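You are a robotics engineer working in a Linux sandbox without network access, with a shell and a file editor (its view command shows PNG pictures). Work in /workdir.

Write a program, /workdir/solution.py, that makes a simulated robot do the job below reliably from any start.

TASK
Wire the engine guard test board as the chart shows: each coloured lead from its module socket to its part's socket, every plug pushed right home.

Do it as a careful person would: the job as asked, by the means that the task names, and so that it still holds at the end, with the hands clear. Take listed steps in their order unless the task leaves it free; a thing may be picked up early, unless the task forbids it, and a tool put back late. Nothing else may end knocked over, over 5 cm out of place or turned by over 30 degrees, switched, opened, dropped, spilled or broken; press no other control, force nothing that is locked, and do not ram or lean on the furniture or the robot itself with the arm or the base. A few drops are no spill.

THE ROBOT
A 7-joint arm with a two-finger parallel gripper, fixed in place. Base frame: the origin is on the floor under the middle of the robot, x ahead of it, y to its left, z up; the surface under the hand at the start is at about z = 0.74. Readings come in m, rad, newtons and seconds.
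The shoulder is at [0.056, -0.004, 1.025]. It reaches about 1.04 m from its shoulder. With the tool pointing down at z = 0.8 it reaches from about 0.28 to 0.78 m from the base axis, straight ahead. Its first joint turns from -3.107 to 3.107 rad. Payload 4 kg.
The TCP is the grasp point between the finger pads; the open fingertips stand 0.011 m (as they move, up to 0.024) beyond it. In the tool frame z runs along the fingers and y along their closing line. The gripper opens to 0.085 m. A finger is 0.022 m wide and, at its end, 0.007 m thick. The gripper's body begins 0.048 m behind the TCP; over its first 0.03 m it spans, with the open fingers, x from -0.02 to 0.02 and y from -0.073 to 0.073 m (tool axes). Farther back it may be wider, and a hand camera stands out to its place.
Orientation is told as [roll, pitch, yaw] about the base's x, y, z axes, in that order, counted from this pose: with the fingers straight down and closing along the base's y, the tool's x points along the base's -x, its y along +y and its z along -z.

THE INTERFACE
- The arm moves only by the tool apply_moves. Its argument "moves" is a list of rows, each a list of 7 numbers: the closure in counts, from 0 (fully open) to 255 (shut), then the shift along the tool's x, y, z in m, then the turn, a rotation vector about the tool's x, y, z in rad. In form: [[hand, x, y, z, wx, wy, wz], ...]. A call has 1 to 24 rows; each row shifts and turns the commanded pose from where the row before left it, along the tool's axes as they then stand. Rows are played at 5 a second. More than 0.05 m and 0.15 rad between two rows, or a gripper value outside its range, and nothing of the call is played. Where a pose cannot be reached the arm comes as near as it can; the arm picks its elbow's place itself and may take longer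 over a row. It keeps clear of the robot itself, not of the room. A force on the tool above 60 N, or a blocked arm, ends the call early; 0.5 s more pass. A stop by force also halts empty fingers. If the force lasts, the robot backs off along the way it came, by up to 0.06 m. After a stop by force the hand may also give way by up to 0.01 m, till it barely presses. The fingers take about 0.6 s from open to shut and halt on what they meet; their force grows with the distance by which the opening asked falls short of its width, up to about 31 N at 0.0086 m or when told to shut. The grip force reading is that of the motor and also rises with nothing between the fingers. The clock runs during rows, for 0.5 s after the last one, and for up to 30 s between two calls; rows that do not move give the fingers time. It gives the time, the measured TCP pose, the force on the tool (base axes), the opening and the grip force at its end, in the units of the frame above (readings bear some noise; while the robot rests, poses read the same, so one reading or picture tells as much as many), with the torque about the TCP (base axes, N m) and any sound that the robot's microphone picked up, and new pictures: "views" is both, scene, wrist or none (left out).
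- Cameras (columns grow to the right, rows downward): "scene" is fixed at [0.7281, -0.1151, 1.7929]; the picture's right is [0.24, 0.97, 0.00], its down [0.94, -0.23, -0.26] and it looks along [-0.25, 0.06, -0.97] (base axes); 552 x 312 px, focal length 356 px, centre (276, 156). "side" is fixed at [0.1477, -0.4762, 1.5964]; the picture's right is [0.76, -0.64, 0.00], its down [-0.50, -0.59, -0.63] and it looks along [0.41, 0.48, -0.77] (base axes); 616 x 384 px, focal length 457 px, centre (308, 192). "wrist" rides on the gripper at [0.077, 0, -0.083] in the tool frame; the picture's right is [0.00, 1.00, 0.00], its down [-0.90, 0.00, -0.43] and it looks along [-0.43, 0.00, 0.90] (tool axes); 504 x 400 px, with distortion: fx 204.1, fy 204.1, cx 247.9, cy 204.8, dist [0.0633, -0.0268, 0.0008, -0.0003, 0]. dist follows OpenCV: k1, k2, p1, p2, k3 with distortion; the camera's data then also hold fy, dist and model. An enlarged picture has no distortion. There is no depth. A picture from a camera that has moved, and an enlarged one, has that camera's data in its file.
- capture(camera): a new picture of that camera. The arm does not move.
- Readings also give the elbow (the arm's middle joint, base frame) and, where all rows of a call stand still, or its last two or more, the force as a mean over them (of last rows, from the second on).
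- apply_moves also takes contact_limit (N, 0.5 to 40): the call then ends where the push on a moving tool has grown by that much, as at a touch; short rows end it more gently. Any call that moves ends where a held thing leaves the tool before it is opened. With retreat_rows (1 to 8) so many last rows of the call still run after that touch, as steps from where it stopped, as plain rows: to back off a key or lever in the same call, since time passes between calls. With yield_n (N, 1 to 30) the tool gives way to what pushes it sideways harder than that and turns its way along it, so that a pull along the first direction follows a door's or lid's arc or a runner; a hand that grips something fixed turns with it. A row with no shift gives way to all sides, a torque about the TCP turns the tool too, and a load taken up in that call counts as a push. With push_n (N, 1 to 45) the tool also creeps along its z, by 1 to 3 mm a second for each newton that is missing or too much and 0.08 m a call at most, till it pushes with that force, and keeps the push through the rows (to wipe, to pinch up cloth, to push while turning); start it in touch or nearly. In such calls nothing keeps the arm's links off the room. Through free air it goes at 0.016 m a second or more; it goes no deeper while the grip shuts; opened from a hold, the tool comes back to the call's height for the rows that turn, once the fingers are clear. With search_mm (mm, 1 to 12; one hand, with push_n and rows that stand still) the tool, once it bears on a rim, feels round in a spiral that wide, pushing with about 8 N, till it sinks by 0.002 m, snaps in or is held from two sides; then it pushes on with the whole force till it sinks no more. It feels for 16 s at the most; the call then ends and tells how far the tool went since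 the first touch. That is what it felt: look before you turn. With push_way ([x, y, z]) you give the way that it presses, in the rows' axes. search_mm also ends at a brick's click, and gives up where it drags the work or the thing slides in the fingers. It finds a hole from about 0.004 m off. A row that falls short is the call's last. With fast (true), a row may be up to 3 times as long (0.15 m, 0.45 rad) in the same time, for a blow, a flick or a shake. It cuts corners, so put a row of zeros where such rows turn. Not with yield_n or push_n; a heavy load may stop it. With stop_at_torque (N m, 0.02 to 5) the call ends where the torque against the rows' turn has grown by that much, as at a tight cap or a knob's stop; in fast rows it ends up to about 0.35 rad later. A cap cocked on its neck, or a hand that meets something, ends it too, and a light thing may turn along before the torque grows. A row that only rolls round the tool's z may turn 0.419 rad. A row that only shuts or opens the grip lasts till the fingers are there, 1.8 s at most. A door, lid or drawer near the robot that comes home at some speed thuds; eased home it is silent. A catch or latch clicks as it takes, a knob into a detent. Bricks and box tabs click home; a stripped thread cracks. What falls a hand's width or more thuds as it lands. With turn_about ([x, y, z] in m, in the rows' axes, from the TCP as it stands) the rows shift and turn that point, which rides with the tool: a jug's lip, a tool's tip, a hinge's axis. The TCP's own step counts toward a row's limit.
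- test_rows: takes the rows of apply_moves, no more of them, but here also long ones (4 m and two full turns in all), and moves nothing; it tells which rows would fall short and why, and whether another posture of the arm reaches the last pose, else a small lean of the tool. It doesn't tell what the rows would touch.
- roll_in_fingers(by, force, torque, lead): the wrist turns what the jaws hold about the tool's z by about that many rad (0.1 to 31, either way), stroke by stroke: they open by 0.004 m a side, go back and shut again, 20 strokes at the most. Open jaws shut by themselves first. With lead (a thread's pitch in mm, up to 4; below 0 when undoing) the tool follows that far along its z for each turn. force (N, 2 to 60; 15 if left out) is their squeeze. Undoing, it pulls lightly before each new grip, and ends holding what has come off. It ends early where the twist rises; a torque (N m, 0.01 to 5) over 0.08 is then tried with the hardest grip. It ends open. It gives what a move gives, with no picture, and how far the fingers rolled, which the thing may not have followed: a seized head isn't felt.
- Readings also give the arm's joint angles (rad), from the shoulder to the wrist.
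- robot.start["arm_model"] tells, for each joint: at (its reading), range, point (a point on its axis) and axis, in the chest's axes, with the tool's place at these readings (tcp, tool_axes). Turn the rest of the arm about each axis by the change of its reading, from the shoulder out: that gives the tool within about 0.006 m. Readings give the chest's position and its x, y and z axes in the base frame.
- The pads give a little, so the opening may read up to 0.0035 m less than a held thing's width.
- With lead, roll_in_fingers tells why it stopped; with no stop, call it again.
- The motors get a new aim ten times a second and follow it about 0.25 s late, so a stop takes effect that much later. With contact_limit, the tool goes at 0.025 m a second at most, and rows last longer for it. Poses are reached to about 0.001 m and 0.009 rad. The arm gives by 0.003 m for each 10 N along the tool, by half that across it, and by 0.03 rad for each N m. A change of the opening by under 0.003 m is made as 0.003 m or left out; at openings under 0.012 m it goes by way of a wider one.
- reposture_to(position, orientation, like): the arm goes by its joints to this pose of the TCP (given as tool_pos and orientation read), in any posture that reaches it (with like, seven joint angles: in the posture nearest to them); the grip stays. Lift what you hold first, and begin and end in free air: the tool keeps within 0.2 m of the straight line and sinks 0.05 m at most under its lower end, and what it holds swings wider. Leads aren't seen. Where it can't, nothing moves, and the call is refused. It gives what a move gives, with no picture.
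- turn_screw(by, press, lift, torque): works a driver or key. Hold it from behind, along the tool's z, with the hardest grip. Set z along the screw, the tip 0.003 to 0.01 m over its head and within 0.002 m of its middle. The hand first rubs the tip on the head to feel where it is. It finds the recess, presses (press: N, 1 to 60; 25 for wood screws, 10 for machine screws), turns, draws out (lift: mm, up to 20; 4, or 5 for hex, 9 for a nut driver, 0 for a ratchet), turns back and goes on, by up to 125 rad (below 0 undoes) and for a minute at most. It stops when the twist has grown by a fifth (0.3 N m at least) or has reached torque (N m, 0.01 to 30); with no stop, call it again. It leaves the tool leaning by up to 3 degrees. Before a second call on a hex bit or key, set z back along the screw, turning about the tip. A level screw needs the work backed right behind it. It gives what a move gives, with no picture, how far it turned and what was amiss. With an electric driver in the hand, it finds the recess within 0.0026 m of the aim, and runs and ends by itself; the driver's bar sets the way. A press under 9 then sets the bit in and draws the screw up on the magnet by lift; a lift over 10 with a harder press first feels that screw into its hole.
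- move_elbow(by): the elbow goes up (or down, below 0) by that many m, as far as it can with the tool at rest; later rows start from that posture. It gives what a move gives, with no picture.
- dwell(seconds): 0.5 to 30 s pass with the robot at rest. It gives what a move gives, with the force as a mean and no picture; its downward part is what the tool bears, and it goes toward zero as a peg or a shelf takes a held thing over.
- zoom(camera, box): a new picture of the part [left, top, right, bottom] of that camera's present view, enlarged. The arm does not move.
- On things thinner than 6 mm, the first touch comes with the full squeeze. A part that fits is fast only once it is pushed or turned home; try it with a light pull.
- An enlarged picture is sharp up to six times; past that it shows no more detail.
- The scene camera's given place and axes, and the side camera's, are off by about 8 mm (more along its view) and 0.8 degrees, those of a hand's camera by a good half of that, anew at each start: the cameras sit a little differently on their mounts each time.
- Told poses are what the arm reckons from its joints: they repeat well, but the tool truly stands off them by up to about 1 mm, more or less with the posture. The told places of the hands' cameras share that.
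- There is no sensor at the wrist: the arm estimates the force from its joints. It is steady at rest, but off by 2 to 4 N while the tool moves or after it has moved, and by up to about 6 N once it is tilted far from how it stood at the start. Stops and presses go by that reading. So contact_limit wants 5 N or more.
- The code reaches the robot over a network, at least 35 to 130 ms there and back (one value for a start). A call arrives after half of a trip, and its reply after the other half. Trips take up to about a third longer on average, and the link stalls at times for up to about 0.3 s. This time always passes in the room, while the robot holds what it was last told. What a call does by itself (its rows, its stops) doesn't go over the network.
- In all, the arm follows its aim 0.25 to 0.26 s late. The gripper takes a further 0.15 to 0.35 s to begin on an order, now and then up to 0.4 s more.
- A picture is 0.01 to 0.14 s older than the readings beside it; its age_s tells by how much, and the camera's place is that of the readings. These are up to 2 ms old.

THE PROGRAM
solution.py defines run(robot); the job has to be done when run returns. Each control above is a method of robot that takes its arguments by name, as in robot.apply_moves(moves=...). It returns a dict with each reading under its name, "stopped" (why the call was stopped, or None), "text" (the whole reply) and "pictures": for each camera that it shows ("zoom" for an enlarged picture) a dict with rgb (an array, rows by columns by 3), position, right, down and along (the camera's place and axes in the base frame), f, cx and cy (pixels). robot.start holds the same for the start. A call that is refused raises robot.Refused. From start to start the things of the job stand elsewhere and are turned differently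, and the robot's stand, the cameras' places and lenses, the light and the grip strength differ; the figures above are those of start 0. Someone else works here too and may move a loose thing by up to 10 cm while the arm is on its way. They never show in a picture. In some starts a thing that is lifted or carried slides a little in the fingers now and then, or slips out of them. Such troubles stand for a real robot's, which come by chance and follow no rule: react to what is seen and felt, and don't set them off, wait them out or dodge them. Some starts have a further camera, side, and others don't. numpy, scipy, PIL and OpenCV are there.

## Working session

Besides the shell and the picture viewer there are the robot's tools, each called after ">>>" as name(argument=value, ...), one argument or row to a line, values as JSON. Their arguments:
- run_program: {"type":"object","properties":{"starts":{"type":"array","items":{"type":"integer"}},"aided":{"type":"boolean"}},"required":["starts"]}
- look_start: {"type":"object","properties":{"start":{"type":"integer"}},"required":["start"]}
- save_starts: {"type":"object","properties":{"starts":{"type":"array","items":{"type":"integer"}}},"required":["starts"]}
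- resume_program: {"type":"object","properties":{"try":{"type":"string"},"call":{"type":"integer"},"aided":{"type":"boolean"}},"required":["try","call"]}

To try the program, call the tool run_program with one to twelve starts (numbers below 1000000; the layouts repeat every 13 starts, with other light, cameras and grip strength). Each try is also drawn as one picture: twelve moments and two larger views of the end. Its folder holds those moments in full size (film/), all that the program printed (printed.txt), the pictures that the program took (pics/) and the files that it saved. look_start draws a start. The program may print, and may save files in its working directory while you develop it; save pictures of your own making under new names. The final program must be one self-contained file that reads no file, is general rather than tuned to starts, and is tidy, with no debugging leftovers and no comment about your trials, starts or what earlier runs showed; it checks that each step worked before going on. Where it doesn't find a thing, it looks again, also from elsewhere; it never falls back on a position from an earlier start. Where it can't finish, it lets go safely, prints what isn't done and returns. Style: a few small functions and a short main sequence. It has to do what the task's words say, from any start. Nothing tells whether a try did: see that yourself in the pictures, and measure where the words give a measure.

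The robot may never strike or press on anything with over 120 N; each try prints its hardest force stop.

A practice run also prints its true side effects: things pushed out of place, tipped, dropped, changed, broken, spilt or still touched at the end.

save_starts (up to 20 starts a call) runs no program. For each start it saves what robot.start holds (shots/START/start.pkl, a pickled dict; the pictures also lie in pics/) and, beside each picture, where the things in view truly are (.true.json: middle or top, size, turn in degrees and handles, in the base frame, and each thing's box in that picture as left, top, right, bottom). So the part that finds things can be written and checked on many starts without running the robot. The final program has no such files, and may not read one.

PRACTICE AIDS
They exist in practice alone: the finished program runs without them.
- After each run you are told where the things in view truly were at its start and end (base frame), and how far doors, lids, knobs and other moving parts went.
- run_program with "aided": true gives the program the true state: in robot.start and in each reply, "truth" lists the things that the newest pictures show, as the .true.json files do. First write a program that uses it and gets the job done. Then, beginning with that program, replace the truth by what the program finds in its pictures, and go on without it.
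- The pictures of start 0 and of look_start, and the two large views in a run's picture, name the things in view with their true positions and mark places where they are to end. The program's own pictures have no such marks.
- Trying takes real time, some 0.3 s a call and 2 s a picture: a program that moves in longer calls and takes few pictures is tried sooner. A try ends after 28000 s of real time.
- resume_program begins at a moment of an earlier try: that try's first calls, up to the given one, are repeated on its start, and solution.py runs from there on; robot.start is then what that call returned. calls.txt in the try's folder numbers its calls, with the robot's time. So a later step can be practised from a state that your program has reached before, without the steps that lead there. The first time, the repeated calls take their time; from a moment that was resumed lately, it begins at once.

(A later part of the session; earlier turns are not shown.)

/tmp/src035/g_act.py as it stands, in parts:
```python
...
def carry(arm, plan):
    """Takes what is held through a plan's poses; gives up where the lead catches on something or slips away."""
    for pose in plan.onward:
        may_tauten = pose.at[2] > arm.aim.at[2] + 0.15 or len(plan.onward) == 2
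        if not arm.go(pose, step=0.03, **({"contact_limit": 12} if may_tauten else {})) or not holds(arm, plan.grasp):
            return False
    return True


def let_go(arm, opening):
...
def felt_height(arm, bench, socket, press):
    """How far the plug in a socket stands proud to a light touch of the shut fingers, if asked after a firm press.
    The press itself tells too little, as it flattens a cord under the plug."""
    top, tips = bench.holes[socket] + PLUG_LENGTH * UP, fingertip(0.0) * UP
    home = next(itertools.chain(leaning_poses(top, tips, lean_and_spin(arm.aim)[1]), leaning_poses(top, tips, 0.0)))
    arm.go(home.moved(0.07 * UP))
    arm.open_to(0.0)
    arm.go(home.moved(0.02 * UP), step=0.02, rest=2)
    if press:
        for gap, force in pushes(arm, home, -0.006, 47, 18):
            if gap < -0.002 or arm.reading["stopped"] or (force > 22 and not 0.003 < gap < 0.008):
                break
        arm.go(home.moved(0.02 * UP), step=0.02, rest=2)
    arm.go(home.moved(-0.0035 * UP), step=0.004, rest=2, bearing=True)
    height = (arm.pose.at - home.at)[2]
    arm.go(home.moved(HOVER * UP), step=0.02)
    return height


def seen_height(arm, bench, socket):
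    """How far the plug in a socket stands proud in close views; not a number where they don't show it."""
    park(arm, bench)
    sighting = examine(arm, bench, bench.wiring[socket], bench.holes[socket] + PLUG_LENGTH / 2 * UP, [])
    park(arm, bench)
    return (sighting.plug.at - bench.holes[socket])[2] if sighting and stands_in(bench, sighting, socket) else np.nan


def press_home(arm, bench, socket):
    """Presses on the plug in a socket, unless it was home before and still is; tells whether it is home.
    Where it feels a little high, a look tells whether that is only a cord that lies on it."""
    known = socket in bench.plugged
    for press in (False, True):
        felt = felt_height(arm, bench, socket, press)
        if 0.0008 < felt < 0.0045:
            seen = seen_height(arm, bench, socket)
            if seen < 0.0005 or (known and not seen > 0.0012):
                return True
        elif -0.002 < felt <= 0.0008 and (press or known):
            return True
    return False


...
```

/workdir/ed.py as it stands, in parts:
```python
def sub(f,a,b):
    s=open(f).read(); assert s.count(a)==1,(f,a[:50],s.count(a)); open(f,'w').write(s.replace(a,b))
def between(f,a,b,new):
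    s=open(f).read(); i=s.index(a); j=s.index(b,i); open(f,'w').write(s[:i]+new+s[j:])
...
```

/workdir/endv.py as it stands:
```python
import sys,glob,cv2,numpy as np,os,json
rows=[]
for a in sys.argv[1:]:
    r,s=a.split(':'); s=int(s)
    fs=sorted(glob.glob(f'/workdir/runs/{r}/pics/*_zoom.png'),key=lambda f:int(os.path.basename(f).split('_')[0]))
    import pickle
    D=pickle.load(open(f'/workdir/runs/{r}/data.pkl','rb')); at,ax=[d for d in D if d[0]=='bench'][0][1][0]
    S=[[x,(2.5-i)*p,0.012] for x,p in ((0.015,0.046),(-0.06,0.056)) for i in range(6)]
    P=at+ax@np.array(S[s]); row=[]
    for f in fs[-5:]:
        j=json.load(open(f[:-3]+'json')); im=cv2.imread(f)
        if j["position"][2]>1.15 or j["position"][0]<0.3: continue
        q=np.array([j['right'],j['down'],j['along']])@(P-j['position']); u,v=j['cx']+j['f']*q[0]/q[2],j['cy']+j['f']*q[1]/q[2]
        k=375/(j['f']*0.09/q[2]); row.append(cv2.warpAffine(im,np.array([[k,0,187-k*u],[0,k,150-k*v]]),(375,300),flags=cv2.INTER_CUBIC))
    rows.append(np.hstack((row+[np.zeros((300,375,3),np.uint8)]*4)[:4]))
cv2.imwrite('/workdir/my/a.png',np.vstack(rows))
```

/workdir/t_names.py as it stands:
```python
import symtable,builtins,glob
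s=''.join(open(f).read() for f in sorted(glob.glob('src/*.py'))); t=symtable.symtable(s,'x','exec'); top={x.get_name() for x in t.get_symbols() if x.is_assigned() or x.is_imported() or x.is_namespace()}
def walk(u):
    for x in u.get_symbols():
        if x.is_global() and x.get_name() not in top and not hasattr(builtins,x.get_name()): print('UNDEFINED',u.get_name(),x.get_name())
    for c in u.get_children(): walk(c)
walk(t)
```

View /workdir/my/a.png

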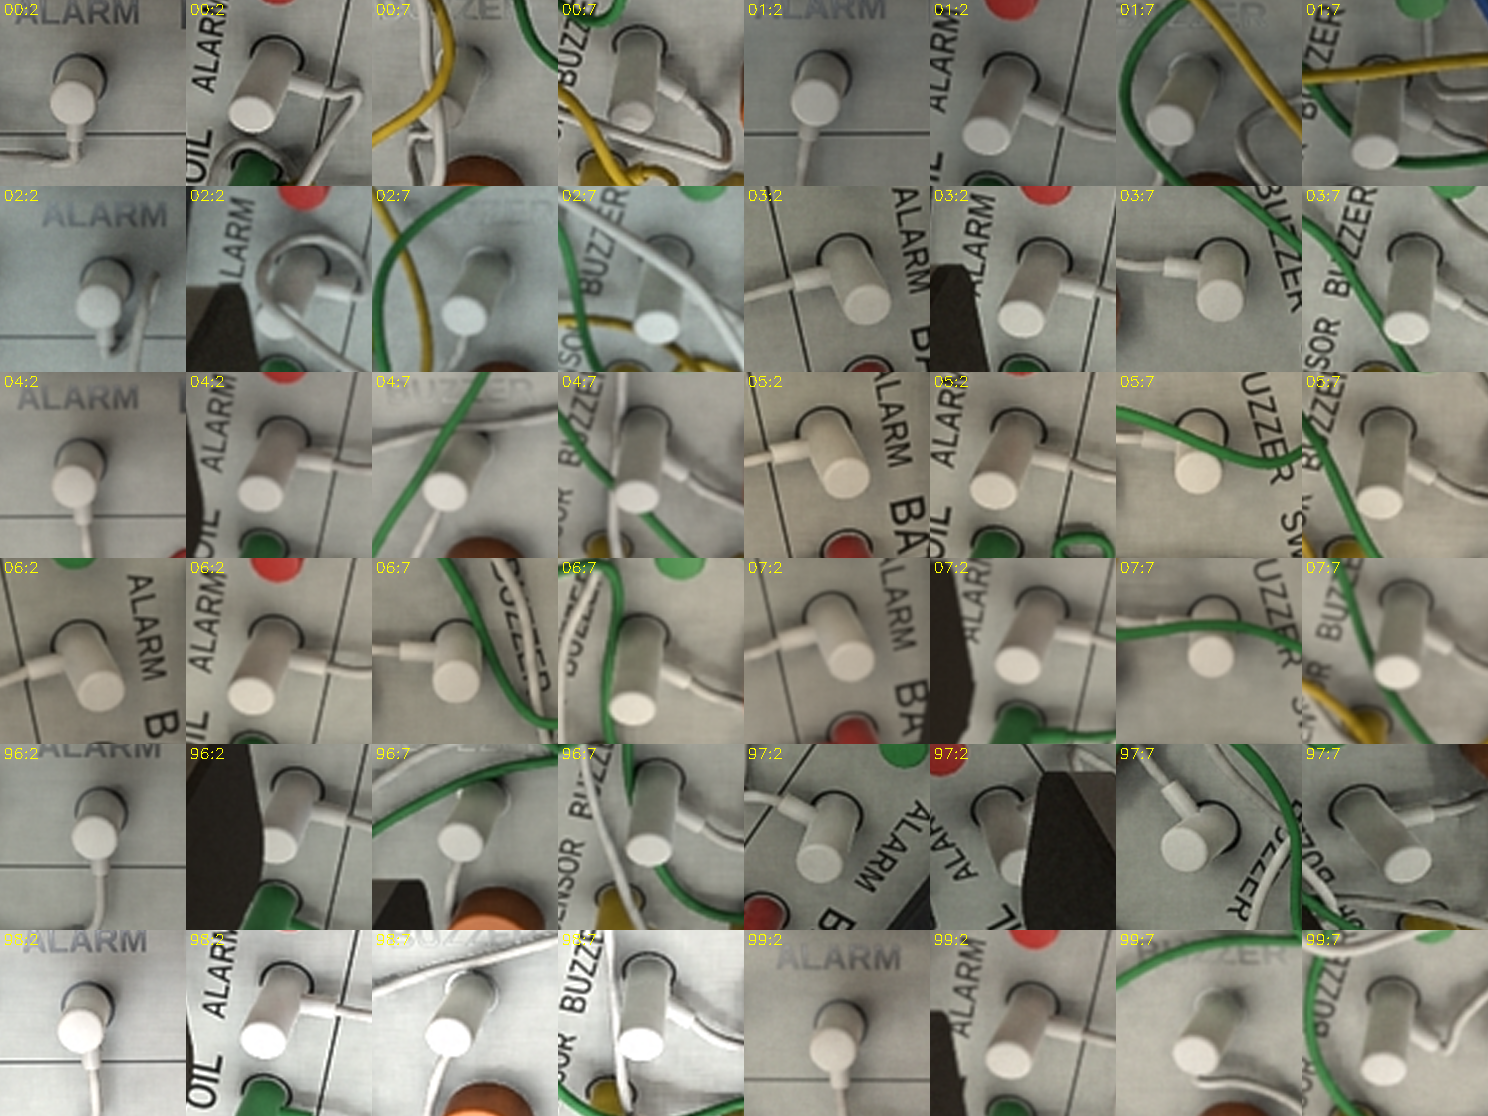

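```bash
cd /workdir && export OMP_NUM_THREADS=1 && python endv.py 035_start98:5 035_start101:3; python summ.py 035 | head -2; grep -v "press [0-9]* True\|   felt\|push_in True\|heard: snap\|carry True\|take True\|start_pin True" runs/035_start100/log.txt | awk -F'[][]' '$2>1290 && $2<5900' | cut -c1-140 | grep -v "\-> \|examine.*None" | head -230
```

```text
035_start100 52 8gre:L 8gre:Ip2+ 6yel:L 6yel:I+ 11bla:I+ 10red:L 10red:I+ 9blu:I+ 7whi:Ip2+ 2whi:L[slip][carry] 2whi:L[take] 2whi:L[carry] 2whi:L 2whi:Ix[press] 2whi:xxxxxxx0 2whi:xxxxx0 7whi:I[POP][carry] INSPECT+++++ 7whi:L[THUD][slip][carry] 7whi:L[carry] 7whi:I[carry] 7whi:L[POP][carry] INSPECT+++++ 7whi:xIp2+ 2whi:I[pin] 4blu:I+ 3red:L 3red:I+ 5bla:L 5bla:L[take] 5bla:I[pin] 5bla:L 5bla:I[take] 5bla:L 5bla:L[carry] 5bla:L 0yel:I[press] 0yel:I+ 1gre:L 1gre:L 1gre:I+ 2whi:I[slip][carry] 2whi:xxxxxxI[slip][take] 2whi:I[pin][THUD][slip] 2whi:xxIp6[press] 2whi:I[press] 2whi:I[pin] 2whi:L[carry] 2whi:Ip4+ 5bla:L 5bla:Ip2+ INSPECT++++++++++++
035_start101 35 8gre:I+ 6yel:I+ 11bla:I+ 10red:L 10red:I+ 7whi:I+ 9blu:I+ 4blu:L 4blu:L 4blu:L 4blu:L 4blu:L 4blu:L 4blu:L 4blu:L 2whi:L 2whi:I+ 3red:I[press] 3red:I[POP]+ INSPECT++++++++ 5bla:I+ 0yel:I+ 1gre:I+ 4blu:L 4blu:L[carry] 4blu:I[press] 4blu:I[POP]p3[press] INSPECT+++++++++++ 4blu:C[carry] 4blu:C[carry] 4blu:C[carry] 4blu:L[carry] 4blu:L 4blu:I+ INSPECT++++++++++++
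[1306] == socket 2 white call 757
[1325]   examine white -156,113,-20 4 -159,114,-24 tilt90 pin-154 slv115/77
[1353]   cord grasps 0 {'yellow': 1447, 'green': 298, 'white': 661, 'black': 6}
[1363]   cord grasps 0 {'yellow': 2271, 'green': 1794, 'white': 1183, 'blue': 1170, 'black': 877}
[1363]   plan lay sleeve cost-7 at -154,121,8 lean0 spin150 slant91 open0.021 
[1383]    ! stopped in row 2: the held thing left the tool; the commanded pose is now the measured one [] F [6.6, 0.5, -4.2] w 0.0056
[1385]   carry False 0.0056 -170,123,105
[1386]    ! stopped in row 2: the force on the tool changed by as much as was asked; the commanded pose now lies on the row's line, as far a
[1394]   laid at -177,122,19 pin -156 slv 118
[1404] == socket 2 white call 823
[1425]   examine white -165,121,-20 4 -172,111,-24 tilt77 pin-127 slv175/67
[1435]   plan lay  cost-2 at -167,127,0 lean20 spin-129 slant90 open0.03 
[1455]   take False 0.03 [(791.4, 1, 2), (770.8, 1, 2), (771.7, 1, 4), (770.4, 1, 1), (801.5, 0, 1), (871.7, 0, 1)]
[1463] == socket 2 white call 861
[1481]   examine white -177,112,-20 4 -194,98,-24 tilt90 pin-138 slv-50/79
[1491]   plan lay  cost-7 at -184,107,-6 lean0 spin42 slant-90 open0.03 
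[1508]    ! stopped in row 4: the force on the tool changed by as much as was asked; the commanded pose now lies on the row's line, as far a
[1511]   carry False 0.0132 -224,109,93
[1512]    ! stopped in row 3: the force on the tool changed by as much as was asked; the commanded pose now lies on the row's line, as far a
[1520]   laid at -227,110,18 pin -133 slv -48
[1526] == socket 2 white call 901
[1549]   examine white -202,123,-20 4 -213,103,-24 tilt90 pin-120 slv-27/88
[1557]   plan lay  cost-7 at -211,107,-4 lean20 spin60 slant-110 open0.03 
[1586]   laid at -262,121,-1 pin -100 slv -10
[1593] == socket 2 white call 942
[1616]   examine white -249,140,-20 4 -265,124,-24 tilt90 pin-126 slv163/88
[1627]   plan insert  cost-2 at -247,148,-8 lean56 spin-126 slant34 open0.03 sleeve-163
[1699]   push_in False room4.2 7.3/13/2 7.2/18/4 7.1/20/2 7.1/24/3 5.0/26/2 4.6/31/6 3.3/31/3 1.6/32/2 1.3/39/7 1.2/42/3 1.1/45/5 0.8/51/7 0
[1761]    seen 2 nan
[1761]   press 2 False
[1764] == socket 2 white call 1049
[1931]   cord grasps 0 {'yellow': 1496, 'green': 338, 'black': 103}
[1949]   cord grasps 0 {'yellow': 1669, 'green': 486, 'blue': 480, 'black': 361}
[1959]   cord grasps 15 {'yellow': 1196, 'green': 1760, 'white': 252, 'blue': 1171, 'black': 829}
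[1977]   cord grasps 0 {'yellow': 1843, 'green': 716, 'white': 6, 'blue': 719, 'black': 413}
[1995]   cord grasps 0 {'yellow': 1062, 'green': 695, 'red': 614, 'blue': 720, 'black': 704}
[2014]   cord grasps 0 {'yellow': 1200, 'green': 752, 'white': 7, 'blue': 743, 'black': 358}
[2014]   no plan
[2022] == socket 2 white call 1252
[2156]   cord grasps 0 {'yellow': 857, 'white': 6, 'black': 114}
[2174]   cord grasps 0 {'yellow': 1647, 'green': 463, 'blue': 454, 'black': 208}
[2185]   cord grasps 0 {'yellow': 1191, 'green': 1758, 'white': 286, 'blue': 1106, 'black': 695}
[2202]   cord grasps 0 {'yellow': 1931, 'green': 709, 'white': 17, 'blue': 298, 'black': 241}
[2220]   cord grasps 0 {'yellow': 1106, 'green': 708, 'red': 611, 'blue': 711, 'black': 521}
[2238]   cord grasps 0 {'yellow': 1206, 'green': 746, 'white': 6, 'blue': 739, 'black': 322}
[2238]   no plan
[2247] == socket 7 white call 1431
[2262]   examine white -60,84,14 4 -60,84,-1 tilt0 pin-111 slv152/0 standing
[2290]   plan insert  cost-15 at -61,82,36 lean0 spin69 slant0 open0.03 sleeve157
[2311]    !  ['heard: pop'] F [0.7, -1.2, -0.5] w 0.0135
[2318]    ! stopped in row 6: the force on the tool changed by as much as was asked; the commanded pose now lies on the row's line, as far a
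[2324]   carry False 0.0135 -60,83,320
[2325]    ! stopped in row 24: the force on the tool changed by as much as was asked; the commanded pose now lies on the row's line, as far 
[2344]   laid at -127,283,24 pin 150 slv -139
[2354] == inspect
[2386]   examine yellow -60,140,14 4 -60,140,0 tilt0 pin-38 slv-107/0 standing
[2392]    seen 6 0.1
[2432] checked 5
[2437] == socket 7 white call 1537
[2453]   examine white -121,280,-20 4 -119,289,-22 tilt93 pin73 slv-16/-17
[2475]   plan lay  cost-11 at -124,273,-3 lean17 spin73 slant110 open0.03 
[2496]    ! stopped in row 3: the held thing left the tool; the commanded pose is now the measured one ['heard: thud'] F [0.5, -1.4, 0.7] w 
[2498]   carry False 0.0 -120,289,241
[2504] == socket 7 white call 1587
[2527]   examine white -32,301,-20 4 -22,305,-23 tilt91 pin10 slv-82/51
[2543]   plan lay  cost-11 at -48,301,-5 lean1 spin10 slant90 open0.03 
[2561]    ! stopped in row 3: the force on the tool changed by as much as was asked; the commanded pose now lies on the row's line, as far a
[2564]   carry False 0.0132 -19,287,233
[2580]   laid at -152,312,-2 pin -10 slv -100
[2586] == socket 7 white call 1643
[2602]   examine white -110,307,-20 4 -105,309,-23 tilt90 pin2 slv-88/33
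[2625]   plan insert  cost-6 at -142,308,-7 lean56 spin2 slant34 open0.03 sleeve157
[2646]    ! stopped in row 3: the force on the tool changed by as much as was asked; the commanded pose now lies on the row's line, as far a
[2648]   carry False 0.0135 -97,283,219
[2649]    ! stopped in row 7: the force on the tool changed by as much as was asked; the commanded pose now lies on the row's line, as far a
[2663]   laid at -154,308,22 pin -12 slv -85
[2669] == socket 7 white call 1699
[2685]   examine white -107,307,-20 4 -102,310,-24 tilt90 pin5 slv-85/39
[2707]   plan lay  cost-14 at -125,308,-6 lean0 spin5 slant90 open0.03 
[2725]    ! stopped in row 3: the force on the tool changed by as much as was asked; the commanded pose now lies on the row's line, as far a
[2727]   carry False 0.0132 -98,293,225
[2742]   laid at -169,332,-3 pin -10 slv -100
[2748] == inspect
[2780]   examine yellow -60,140,14 4 -60,140,0 tilt0 pin-53 slv-107/0 standing
[2785]    seen 6 -0.1
[2825] checked 5
[2830] == socket 7 white call 1804
[2847]   examine white -154,328,-20 4 -147,330,-24 tilt91 pin1 slv-89/24
[2882]   plan insert  cost-6 at -183,330,-7 lean57 spin1 slant34 open0.03 sleeve157
[2990]   examine white -60,84,14 4 -60,84,1 tilt0 pin-102 slv155/0 standing
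[2996]    seen 7 0.6
[3020] == socket 2 white call 1926
[3041]   examine white -194,150,-20 4 -201,157,-24 tilt72 pin135 slv-146/30
[3048]   plan insert  cost-13 at -181,137,-3 lean17 spin-45 slant-55 open0.03 sleeve-163
[3120]   start_pin False 24/2/3 18/10/2 17/15/3 25/2/2 18/8/0 17/13/2 25/2/2 17/8/2 16/11/3 25/2/1 16/6/1 16/10/2 15/14/3 26/0/2 16/5/2 15/9
[3143]   laid at -202,264,-2 pin 160 slv -110
[3150] == socket 4 blue call 1999
[3170]   examine blue -319,-35,-19 4 -325,-40,-25 tilt90 pin-132 slv-48/86
[3178]   plan insert  cost-4 at -301,-14,-8 lean56 spin-132 slant34 open0.03 sleeve-163
[3282] == socket 3 red call 2072
[3310]   examine red -321,-145,-20 4 -315,-151,-24 tilt90 pin-31 slv59/0
[3318]   plan lay  cost-14 at -335,-140,-6 lean0 spin-31 slant90 open0.03 
[3347]   laid at -298,-61,-3 pin -100 slv -10
[3355] == socket 3 red call 2112
[3376]   examine red -305,-78,-19 4 -307,-88,-24 tilt90 pin-96 slv-6/19
[3384]   plan insert  cost-7 at -303,-53,-8 lean56 spin-96 slant34 open0.03 sleeve180
[3481] == socket 5 black call 2182
[3507]   examine black -314,-242,-19 4 -313,-232,-24 tilt89 pin69 slv-21/-13
[3515]   plan lay  cost-11 at -322,-254,-6 lean1 spin-111 slant-90 open0.021 
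[3546]   laid at -302,-180,-1 pin 80 slv -10
[3553] == socket 5 black call 2221
[3574]   examine black -288,-171,-19 4 -288,-160,-24 tilt89 pin77 slv-13/29
[3581]   plan lay  cost-13 at -293,-182,-6 lean1 spin-103 slant-90 open0.03 
[3601]   take False 0.03 [(784.4, 2, 1), (767.6, 12, 1), (766.8, 9, 2), (767.9, 2, 2), (791.4, 1, 3), (861.8, 1, 2)]
[3609] == socket 5 black call 2257
[3635]   examine black -320,-175,-19 4 -318,-165,-24 tilt90 pin59 slv-31/-12
[3643]   plan insert  cost-5 at -335,-192,-5 lean45 spin59 slant45 open0.021 sleeve163
[3778]   start_pin False 26/0/3 16/4/3 16/7/3 16/10/4 25/0/3 16/3/3 16/6/4 16/11/4 25/0/3 16/5/2 16/8/1 16/12/3 25/1/2 16/4/4 16/8/3 16/11/4
[3801]   laid at -249,-26,0 pin 60 slv -30
[3808] == socket 5 black call 2373
[3829]   examine black -216,-9,-19 4 -209,-5,-24 tilt90 pin23 slv-67/18
[3840]   plan lay  cost-7 at -232,-14,-6 lean0 spin-157 slant-90 open0.03 
[3872]   laid at -287,-38,-3 pin 50 slv -40
[3880] == socket 5 black call 2412
[3901]   examine black -283,-25,-19 4 -278,-19,-24 tilt90 pin42 slv-48/21
[3910]   plan insert  cost-7 at -303,-42,-8 lean56 spin42 slant34 open0.03 sleeve180
[3930]   take False 0.0297 [(782.4, 0, 3), (763.4, 1, 4), (765.6, 4, 2), (766.5, 1, 4), (789.7, 0, 3), (859.6, 0, 3)]
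[3938] == socket 5 black call 2448
[3958]   examine black -286,-22,-19 4 -283,-16,-24 tilt90 pin44 slv-46/36
[3966]   plan lay  cost-14 at -300,-32,-6 lean0 spin44 slant90 open0.03 
[3998]   laid at -205,61,-3 pin 60 slv -30
[4005] == socket 5 black call 2487
[4025]   examine black -190,67,-20 4 -182,76,-24 tilt90 pin44 slv-47/70
[4035]   plan lay  cost-14 at -199,60,-6 lean0 spin-136 slant-90 open0.03 
[4054]    ! stopped in row 12: the force on the tool changed by as much as was asked; the commanded pose now lies on the row's line, as far 
[4058]   carry False 0.0135 -198,58,94
[4058]    ! stopped in row 8: the force on the tool changed by as much as was asked; the commanded pose now lies on the row's line, as far a
[4067]   laid at -195,53,19 pin 155 slv 67
[4073] == socket 5 black call 2528
[4094]   examine black -182,75,-20 4 -180,66,-24 tilt89 pin-88 slv-176/53
[4102]   plan lay  cost-15 at -181,89,-6 lean1 spin92 slant-90 open0.03 
[4131]   laid at -223,58,-3 pin -70 slv -160
[4139] == socket 0 yellow call 2566
[4159]   examine yellow -270,222,-19 4 -265,215,-24 tilt90 pin-36 slv54/4
[4167]   plan insert  cost-7 at -290,234,-8 lean56 spin-36 slant34 open0.03 sleeve180
[4216]   push_in False room6.2 -2.5/5/1 -2.3/2/2
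[4244]   press 0 False
[4251] == socket 0 yellow call 2629
[4264]   examine yellow 15,115,14 4 19,100,13 tilt104 pin-99 slv169/5
[4269]   plan insert  cost-5 at 24,133,24 lean49 spin81 slant-55 open0.03 sleeve180
[4356] == socket 1 green call 2695
[4377]   examine green -294,45,-19 4 -285,46,-25 tilt90 pin-7 slv-97/1
[4385]   plan lay  cost-12 at -301,48,-4 lean20 spin-7 slant110 open0.03 
[4414]   laid at -302,-52,0 pin 50 slv -40
[4421] == socket 1 green call 2734
[4444]   examine green -289,-48,-19 4 -282,-43,-24 tilt91 pin32 slv-58/4
[4452]   plan lay  cost-15 at -302,-55,-6 lean1 spin-148 slant-90 open0.03 
[4483]   laid at -294,3,-3 pin 130 slv 40
[4490] == socket 1 green call 2777
[4511]   examine green -303,38,-19 4 -302,46,-24 tilt90 pin68 slv-22/26
[4519]   plan insert  cost-6 at -315,13,-8 lean56 spin68 slant34 open0.03 sleeve180
[4613] == socket 2 white call 2846
[4653]   examine white -34,140,10 4 -32,129,6 tilt90 pin-113 slv-23/2
[4659]   plan insert  cost-7 at -19,160,23 lean52 spin67 slant-38 open0.03 sleeve180
[4678]    ! stopped in row 15: the held thing left the tool; the commanded pose is now the measured one [] F [1.3, -0.8, 0.0] w 0.0
[4681]   carry False 0.0 2,87,131
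[4688] == socket 2 white call 2898
[4830]   examine white -3,96,11 4 -3,99,47 tilt58 pin33 slv-45/19
[4836]   plan insert  cost-14 at -29,83,69 lean40 spin-147 slant-18 open0.03 sleeve180
[4856]    ! stopped in row 7: the held thing left the tool; the commanded pose is now the measured one [] F [1.8, -1.8, -0.1] w 0.0
[4858]   take False 0.0 [(940.0, 0, 1), (858.9, 1, 2), (839.8, 0, 3), (839.9, 0, 3), (870.0, -3, 2), (940.5, 0, 3)]
[4868] == socket 2 white call 3036
[4904]   examine white 15,149,10 4 20,137,27 tilt88 pin-7 slv-96/39
[4910]   plan insert  cost-13 at -17,142,35 lean50 spin-7 slant38 open0.03 sleeve180
[4949]   start_pin False 25/0/1 15/2/2 12/2/1 9/3/2 7/2/3 4/2/4 3/4/3 1/4/4
[4952]    ! stopped in row 16: the held thing left the tool; the commanded pose is now the measured one ['heard: thud'] F [1.5, -0.3, 1.4] w
[4969] == socket 2 white call 3103
[5034]   examine white 79,162,9 4 66,151,6 tilt73 pin-142 slv169/66
[5041]   plan insert  cost-1 at 80,173,31 lean33 spin25 slant-55 open0.03 sleeve163
[5241]   push_in False room1.8 3.1/9/2 2.4/11/3 1.3/14/3 0.8/18/3 0.6/22/4 0.3/26/3 -0.1/28/3 2.6/5/1
[5271]   press 2 False
[5279] == socket 2 white call 3322
[5292]   examine white 15,23,14 4 30,16,11 tilt51 pin-63 slv170/-37
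[5298]   plan insert  cost-10 at 21,34,38 lean33 spin-63 slant18 open0.03 sleeve180
[5392]   push_in False room7.0 -1.6/4/3 -1.6/1/2
[5420]   press 2 False
[5426] == socket 2 white call 3416
[5440]   examine white 15,23,14 4 7,26,6 tilt68 pin144 slv-158/53
[5445]   plan insert  cost1 at 30,14,33 lean19 spin-43 slant-55 open0.021 sleeve-163
[5482]   start_pin False 25/1/3 16/7/1 16/11/3 25/0/2 15/4/2 15/7/2 13/10/3
[5484]    ! stopped in row 13: the force on the tool changed by as much as was asked; the commanded pose now lies on the row's line, as far 
[5502]   laid at -76,256,45 pin 150 slv -137
[5508] == socket 2 white call 3465
[5531]   examine white -35,260,-19 4 -23,254,-2 tilt105 pin-30 slv-123/10
[5536]   plan lay  cost-10 at -45,273,11 lean21 spin148 slant-90 open0.03 
[5557]    ! stopped in row 5: the force on the tool changed by as much as was asked; the commanded pose now lies on the row's line, as far a
[5559]   carry False 0.0132 -31,293,99
[5560]    ! stopped in row 2: the force on the tool changed by as much as was asked; the commanded pose now lies on the row's line, as far a
[5569]   laid at -26,297,21 pin -23 slv -113
[5578] == socket 2 white call 3513
[5594]   examine white 8,273,-19 4 14,266,-24 tilt89 pin-58 slv-147/30
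[5600]   plan insert  cost-6 at -6,297,-6 lean55 spin-58 slant34 open0.03 sleeve180
[5698]   push_in False room9.6 8.7/11/1 6.9/12/1 6.8/15/1 4.1/15/3 4.0/19/2 2.5/21/3 2.4/24/4 1.2/26/5 -0.4/29/3 -0.5/1/2
[5741] == socket 5 black call 3614
[5762]   examine black -209,40,-19 4 -201,37,-25 tilt89 pin-41 slv-130/35
[5772]   plan lay  cost-14 at -219,52,-6 lean1 spin-41 slant90 open0.03 
[5799]   laid at -205,79,-3 pin -60 slv -150
[5806] == socket 5 black call 3652
[5826]   examine black -197,61,-20 4 -190,57,-22 tilt95 pin-52 slv-144/20
[5835]   plan insert  cost-5 at -212,85,-6 lean50 spin-52 slant45 open0.03 sleeve180
```

View /workdir/my/a.png

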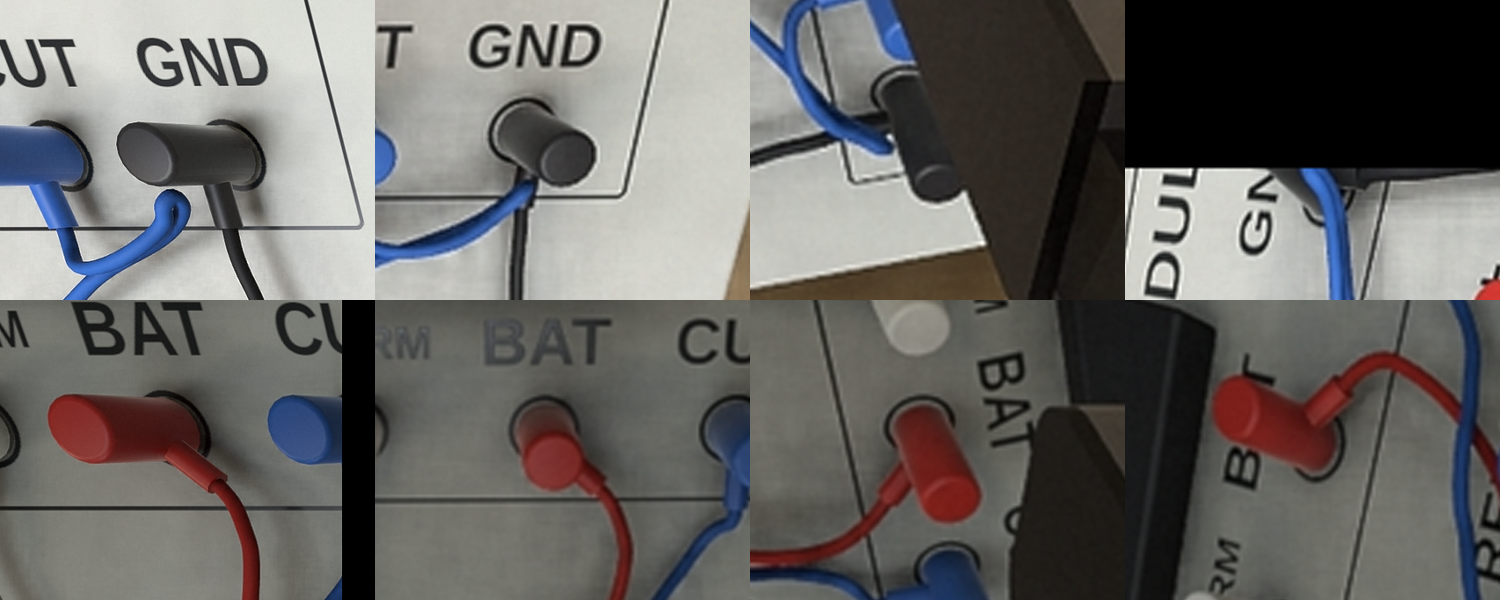

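```bash
cd /workdir && export OMP_NUM_THREADS=1 && cat > e5.py <<'E'
from ed import *
sub(G,'''            if gap < -0.002 or arm.reading["stopped"] or (force > 22 and not 0.003 < gap < 0.008):
''','''            enough = 22 if not 0.0002 < gap < 0.008 else 31 if gap < 0.003 else 45
            if gap < -0.002 or arm.reading["stopped"] or force > enough:
''')
between(G,'''        if 0.0008 < felt < 0.0045:''','''    return False


def park''','''        if -0.002 < felt < 0.0008 and (press or known):
            return True
        if (0.0008 if press else 0.0015) <= felt < 0.0045:
            seen = seen_height(arm, bench, socket)
            if seen < min(felt - 0.001, 0.0008) or (known and np.isnan(seen)):
                return True
''')
E
python e5.py; sed -n '/^def felt_height/,/^def park/p' src/g_act.py; for a in "101 blue" "104 black" "99 blue" "103 white" "107 red"; do set -- $a; echo "== $a"; grep -A8 "== socket [0-9]* $2" runs/035_start$1/log.txt | grep "examine $2\|plan \|laid" | cut -c1-110; done
```

```text
def felt_height(arm, bench, socket, press):
    """How far the plug in a socket stands proud to a light touch of the shut fingers, if asked after a firm press.
    The press itself tells too little, as it flattens a cord under the plug."""
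    top, tips = bench.holes[socket] + PLUG_LENGTH * UP, fingertip(0.0) * UP
    home = next(itertools.chain(leaning_poses(top, tips, lean_and_spin(arm.aim)[1]), leaning_poses(top, tips, 0.0)))
    arm.go(home.moved(0.07 * UP))
    arm.open_to(0.0)
    arm.go(home.moved(0.02 * UP), step=0.02, rest=2)
    if press:
        for gap, force in pushes(arm, home, -0.006, 47, 18):
            enough = 22 if not 0.0002 < gap < 0.008 else 31 if gap < 0.003 else 45
            if gap < -0.002 or arm.reading["stopped"] or force > enough:
                break
        arm.go(home.moved(0.02 * UP), step=0.02, rest=2)
    arm.go(home.moved(-0.0035 * UP), step=0.004, rest=2, bearing=True)
    height = (arm.pose.at - home.at)[2]
    arm.go(home.moved(HOVER * UP), step=0.02)
    return height


def seen_height(arm, bench, socket):
    """How far the plug in a socket stands proud in close views; not a number where they don't show it."""
    park(arm, bench)
    sighting = examine(arm, bench, bench.wiring[socket], bench.holes[socket] + PLUG_LENGTH / 2 * UP, [])
    park(arm, bench)
    return (sighting.plug.at - bench.holes[socket])[2] if sighting and stands_in(bench, sighting, socket) else np.nan


def press_home(arm, bench, socket):
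    """Presses on the plug in a socket, unless it was home before and still is; tells whether it is home.
    Where it feels a little high, a look tells whether that is only a cord that lies on it."""
    known = socket in bench.plugged
    for press in (False, True):
        felt = felt_height(arm, bench, socket, press)
        if -0.002 < felt < 0.0008 and (press or known):
            return True
        if (0.0008 if press else 0.0015) <= felt < 0.0045:
            seen = seen_height(arm, bench, socket)
            if seen < min(felt - 0.001, 0.0008) or (known and np.isnan(seen)):
                return True
    return False


def park(arm, bench):
== 101 blue
[884]   examine blue 63,232,9 4 63,232,-5 tilt0 pin-148 slv89/0 standing
[892]   examine blue 175,251,-20 3 180,258,-24 tilt90 pin52 slv-38/-9
[898]   plan insert  cost-15 at 62,233,33 lean18 spin-43 slant-18 open0.03 sleeve-157
[1016]   examine blue -317,-35,-19 4 -309,-37,-24 tilt90 pin-17 slv-108/-9
[1024]   plan lay  cost-13 at -331,-30,-6 lean0 spin-17 slant90 open0.03 
[1050]   laid at -268,-34,-2 pin 30 slv -60
[1072]   examine blue -242,-36,-19 4 -234,-38,-24 tilt90 pin-25 slv-115/5
[1078]   plan lay  cost-15 at -255,-28,-6 lean0 spin-25 slant90 open0.03 
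[1104]   laid at -302,-21,-3 pin -80 slv -170
[1133]   examine blue -298,-30,-19 4 -293,-37,-19 tilt101 pin-59 slv-146/-17
[1140]   plan lay  cost-15 at -303,-19,-5 lean9 spin121 slant-110 open0.03 
[1174]   laid at -238,-33,0 pin 120 slv 30
[1198]   examine blue -233,-24,-19 4 -240,-23,-16 tilt108 pin172 slv89/-21
[1203]   plan lay  cost-14 at -218,-27,-6 lean2 spin-8 slant-110 open0.03 
[1231]   laid at -296,-89,0 pin -170 slv 100
[1260]   examine blue -293,-78,-19 4 -298,-85,-17 tilt105 pin-129 slv146/-18
[1268]   plan lay  cost-13 at -281,-63,-4 lean15 spin51 slant-90 open0.03 
[1299]   laid at -215,-202,2 pin -120 slv 150
[1325]   examine blue -225,-198,-19 4 -225,-207,-18 tilt103 pin-89 slv-175/-17
[1331]   plan lay  cost-11 at -226,-179,-4 lean13 spin-89 slant90 open0.03 
[1360]   laid at -189,-245,2 pin -30 slv -120
[1384]   examine blue -189,-248,-19 4 -182,-255,-5 tilt134 pin-37 slv-78/-38
[1390]   plan lay  cost-14 at -199,-241,-4 lean24 spin-37 slant110 open0.03 
[1418]   laid at -241,-191,8 pin 40 slv -50
[1443]   examine blue -253,-191,-19 4 -244,-188,-7 tilt133 pin21 slv-25/-37
[1450]   plan lay  cost-14 at -266,-197,-4 lean23 spin-159 slant-110 open0.03 
[1493]   laid at -181,189,9 pin 50 slv -40
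[2476]   examine blue -176,172,-19 4 -173,181,-24 tilt90 pin76 slv-14/23
[2481]   plan lay  cost-2 at -184,159,-2 lean15 spin-104 slant-90 open0.021 
[2509]   laid at -245,141,1 pin 60 slv -30
[2536]   examine blue -225,152,-19 4 -223,161,-24 tilt90 pin83 slv-8/44
[2542]   plan lay  cost-12 at -227,135,-6 lean0 spin-97 slant-90 open0.03 
[2575]   laid at -286,17,19 pin 81 slv -10
[2598]   examine blue -246,85,-19 4 -245,100,-24 tilt90 pin88 slv-1/66
[2607]   plan insert  cost-5 at -246,63,-7 lean56 spin88 slant34 open0.03 sleeve-180
[2761]   examine blue 15,-69,14 4 15,-69,3 tilt0 pin81 slv-178/0 standing
[2767]   plan insert  cost-14 at 12,-67,40 lean0 spin141 slant0 open0.03 sleeve-47
[3066]   examine blue 15,-69,14 4 -10,-64,18 tilt117 pin109 slv-19/51
[3086]   plan lay cord cost13 at -17,-47,41 lean0 spin-54 slant90 open0.024 
[3132]   examine blue -84,-103,10 4 -88,-93,18 tilt118 pin118 slv-123/42
[3154]   plan lay cord cost-5 at -99,-71,40 lean31 spin-106 slant90 open0.024 
[3206]   examine blue -153,-43,-20 4 -157,-34,-16 tilt107 pin113 slv-165/-24
[3228]   plan lay cord cost4 at -148,-10,29 lean0 spin-166 slant90 open0.024 
[3282]   examine blue -185,-28,-19 4 -187,-18,-17 tilt104 pin105 slv-172/-27
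[3288]   plan lay  cost-13 at -180,-47,-5 lean34 spin105 slant70 open0.03 
[3321]   laid at -293,1,4 pin 130 slv -140
[3352]   examine blue -266,-22,-19 4 -257,-25,-19 tilt101 pin-12 slv73/-24
[3359]   plan lay  cost-14 at -283,-19,-5 lean11 spin-12 slant90 open0.03 
[3386]   laid at -303,38,3 pin -70 slv 20
[3415]   examine blue -285,21,-19 4 -281,14,-24 tilt90 pin-56 slv34/-9
[3422]   plan insert  cost-7 at -299,40,-8 lean56 spin-56 slant34 open0.03 sleeve-180
== 104 black
[629]   examine black -21,232,9 4 -21,232,-6 tilt0 pin-58 slv90/0 standing
[640]   examine black 23,206,-19 4 26,211,-24 tilt89 pin6 slv-83/9
[645]   plan insert  cost-16 at -22,232,31 lean0 spin2 slant0 open0.03 sleeve-157
[1475]   examine black -313,-228,-19 4 -307,-231,-25 tilt89 pin-28 slv-118/-11
[1483]   plan lay  cost-13 at -327,-220,-6 lean1 spin-28 slant90 open0.03 
[1511]   laid at -268,-195,-2 pin 30 slv -60
[1538]   examine black -275,-187,-19 4 -273,-178,-20 tilt99 pin77 slv169/10
[1545]   plan lay  cost-14 at -279,-204,-4 lean9 spin77 slant90 open0.03 
[1577]   laid at -210,-350,-1 pin 0 slv 90
[1600]   examine black -194,-349,-20 4 -186,-345,-24 tilt90 pin45 slv135/55
[1608]   plan lay  cost-15 at -202,-362,-6 lean0 spin-135 slant-90 open0.03 
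[1643]   laid at -30,-350,-4 pin 0 slv 90
[1669]   examine black -15,-338,-20 4 -17,-331,-23 tilt90 pin106 slv-164/54
[1676]   plan lay  cost-15 at -10,-353,-6 lean0 spin-74 slant-90 open0.03 
[1706]   laid at -76,-342,-4 pin -120 slv -30
[1733]   examine black -88,-347,-20 4 -96,-349,-22 tilt93 pin-167 slv-76/22
[1741]   plan lay  cost-14 at -72,-343,-6 lean3 spin13 slant-90 open0.03 
[1774]   laid at -254,-282,-4 pin -130 slv -40
[1798]   examine black -243,-289,-19 4 -256,-294,-18 tilt103 pin-164 slv-77/-9
[1806]   plan lay  cost-10 at -236,-289,-3 lean7 spin-164 slant110 open0.03 
[1845]   laid at -279,-28,-1 pin -120 slv -30
[1873]   examine black -270,-35,-19 4 -280,-35,-24 tilt90 pin-169 slv-79/16
[1881]   plan insert  cost-3 at -248,-29,-5 lean45 spin-169 slant45 open0.03 sleeve180
== 99 blue
[858]   examine blue 147,305,-20 4 152,297,-24 tilt90 pin-76 slv-166/2
[869]   examine blue 92,193,-19 4 84,195,-23 tilt90 pin164 slv74/-6
[874]   plan lay  cost-9 at 111,187,-7 lean0 spin164 slant90 open0.021 
[929]   laid at -206,-268,-4 pin -170 slv 100
[956]   examine blue -228,-270,-19 4 -235,-272,-24 tilt89 pin-174 slv96/33
[978]   examine blue -337,-32,-19 4 -329,-30,-24 tilt90 pin15 slv-75/2
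[987]   plan lay  cost-14 at -212,-269,-6 lean1 spin6 slant-90 open0.03 
[1032]   laid at -182,-241,-3 pin -80 slv -170
[1062]   examine blue -317,-103,-20 4 -310,-96,-24 tilt90 pin24 slv-66/10
[1077]   examine blue -183,-259,-19 4 -184,-267,-24 tilt90 pin-104 slv167/60
[1084]   plan lay  cost-14 at -331,-105,-5 lean0 spin24 slant90 open0.03 
[1128]   laid at -286,157,-2 pin -50 slv -140
[1154]   examine blue -278,143,-20 4 -270,138,-24 tilt90 pin-45 slv-135/31
[1173]   examine blue -325,-68,-19 4 -333,-69,-24 tilt90 pin173 slv83/42
[1180]   plan lay  cost-15 at -287,155,-7 lean0 spin-45 slant90 open0.03 
[1225]   laid at -203,-21,-4 pin -70 slv -160
[1467]   examine blue -201,-41,-19 4 -202,-50,-24 tilt90 pin-104 slv165/51
[1484]   examine blue -343,-67,-20 4 -350,-62,-24 tilt90 pin136 slv47/49
[1496]   plan lay  cost-14 at -196,-27,-6 lean0 spin76 slant-90 open0.03 
[1541]   laid at -203,18,-3 pin -70 slv -160
[1570]   examine blue -198,4,-19 4 -196,-5,-24 tilt90 pin-88 slv-179/67
[1587]   examine blue -332,-58,-19 4 -339,-54,-24 tilt90 pin142 slv52/60
[1599]   plan lay  cost-14 at -196,18,-6 lean0 spin92 slant-90 open0.03 
[1646]   laid at -182,179,-3 pin -80 slv -170
[1674]   examine blue -181,169,-21 4 -176,156,-24 tilt90 pin-74 slv-164/69
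[1691]   examine blue -300,3,-19 4 -307,7,-24 tilt90 pin137 slv47/35
[1699]   plan insert  cost-5 at -280,-18,-8 lean56 spin137 slant34 open0.03 sleeve-157
[1825]   examine blue -315,-33,-19 4 -317,-25,-24 tilt90 pin95 slv6/55
[1834]   plan insert  cost-4 at -314,-62,-7 lean56 spin95 slant34 open0.03 sleeve-180
== 103 white
[890]   examine white 63,-232,9 4 63,-232,-5 tilt0 pin173 slv-89/0 standing
[900]   examine white 105,-232,9 4 105,-232,-5 tilt0 pin155 slv-90/0 standing
[907]   plan lay  cost-16 at 62,-232,32 lean0 spin23 slant0 open0.03 
[948]   laid at -91,-334,10 pin -120 slv 135
[970]   examine white 105,-232,9 4 105,-232,-4 tilt0 pin-149 slv-151/0 standing
[988]   examine white -125,-256,-20 4 -124,-258,-4 tilt149 pin-40 slv-118/-7
[995]   plan insert  cost-15 at 104,-231,33 lean18 spin121 slant18 open0.03 sleeve157
[1118]   examine white -303,141,-20 4 -298,132,-7 tilt135 pin-56 slv-106/-32
[1127]   plan lay  cost-12 at -303,147,1 lean28 spin116 slant-110 open0.03 
[1155]   laid at -255,142,9 pin -60 slv -150
[1186]   examine white -262,183,-21 4 -262,171,-7 tilt134 pin-87 slv-132/-36
[1194]   plan lay  cost-14 at -263,196,-4 lean24 spin93 slant-110 open0.03 
[1226]   laid at -161,312,10 pin -60 slv -150
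[1251]   examine white -152,307,-20 4 -155,299,-8 tilt130 pin-103 slv-157/-35
[1257]   plan lay  cost-14 at -149,324,-4 lean20 spin-103 slant110 open0.03 
[1287]   laid at -82,329,9 pin 30 slv -60
[1316]   examine white -61,329,-20 4 -52,329,-24 tilt87 pin-6 slv-95/13
[1320]   plan insert  cost-8 at -85,332,-7 lean53 spin-6 slant34 open0.03 sleeve-180
== 107 red
[642]   examine red 21,-232,9 4 21,-232,-5 tilt0 pin131 slv-84/0 standing
[657]   examine red -38,-204,-19 4 -48,-207,-24 tilt90 pin-170 slv100/0
[663]   plan insert  cost-16 at 20,-231,32 lean0 spin-34 slant0 open0.03 sleeve-157
[1458]   examine red -319,-139,-20 4 -311,-142,-24 tilt90 pin-19 slv-109/4
[1465]   plan lay  cost-13 at -332,-134,-6 lean0 spin-19 slant90 open0.03 
[1492]   laid at -306,-97,-3 pin 50 slv -40
[1521]   examine red -294,-82,-19 4 -284,-82,-24 tilt90 pin11 slv101/64
[1528]   plan lay  cost-14 at -306,-86,-6 lean0 spin-169 slant-90 open0.03 
[1565]   laid at -229,-270,-3 pin 0 slv 90
[1594]   examine red -212,-270,-19 4 -206,-264,-24 tilt90 pin43 slv-47/-14
[1601]   plan lay  cost-15 at -223,-279,-6 lean0 spin43 slant90 open0.03 
[1632]   laid at -297,-158,-1 pin 110 slv 20
[1663]   examine red -291,-132,-19 4 -282,-124,-24 tilt90 pin33 slv-50/87
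[1670]   plan insert  cost-7 at -308,-141,-5 lean45 spin-147 slant-45 open0.03 sleeve-180
```

```bash
cd /workdir && awk 'length>120' src/*.py; python t_names.py; cat src/*.py > solution.py; wc -l src/*.py solution.py; python -c "import ast;ast.parse(open('solution.py').read());print('ok')"; diff -r src /tmp/src035
```

```text
   166 src/a_head.py
   158 src/b_arm.py
    70 src/c_view.py
   228 src/d_board.py
   252 src/e_plug.py
   296 src/f_plan.py
   276 src/g_act.py
  1446 solution.py
  2892 total
ok
diff -r src/g_act.py /tmp/src035/g_act.py
105,106c105
<             enough = 22 if not 0.0002 < gap < 0.008 else 31 if gap < 0.003 else 45
<             if gap < -0.002 or arm.reading["stopped"] or force > enough:
---
>             if gap < -0.002 or arm.reading["stopped"] or (force > 22 and not 0.003 < gap < 0.008):
129,131c128
<         if -0.002 < felt < 0.0008 and (press or known):
<             return True
<         if (0.0008 if press else 0.0015) <= felt < 0.0045:
---
>         if 0.0008 < felt < 0.0045:
133c130
<             if seen < min(felt - 0.001, 0.0008) or (known and np.isnan(seen)):
---
>             if seen < 0.0005 or (known and not seen > 0.0012):
134a132,133
>         elif -0.002 < felt <= 0.0008 and (press or known):
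>             return True
```

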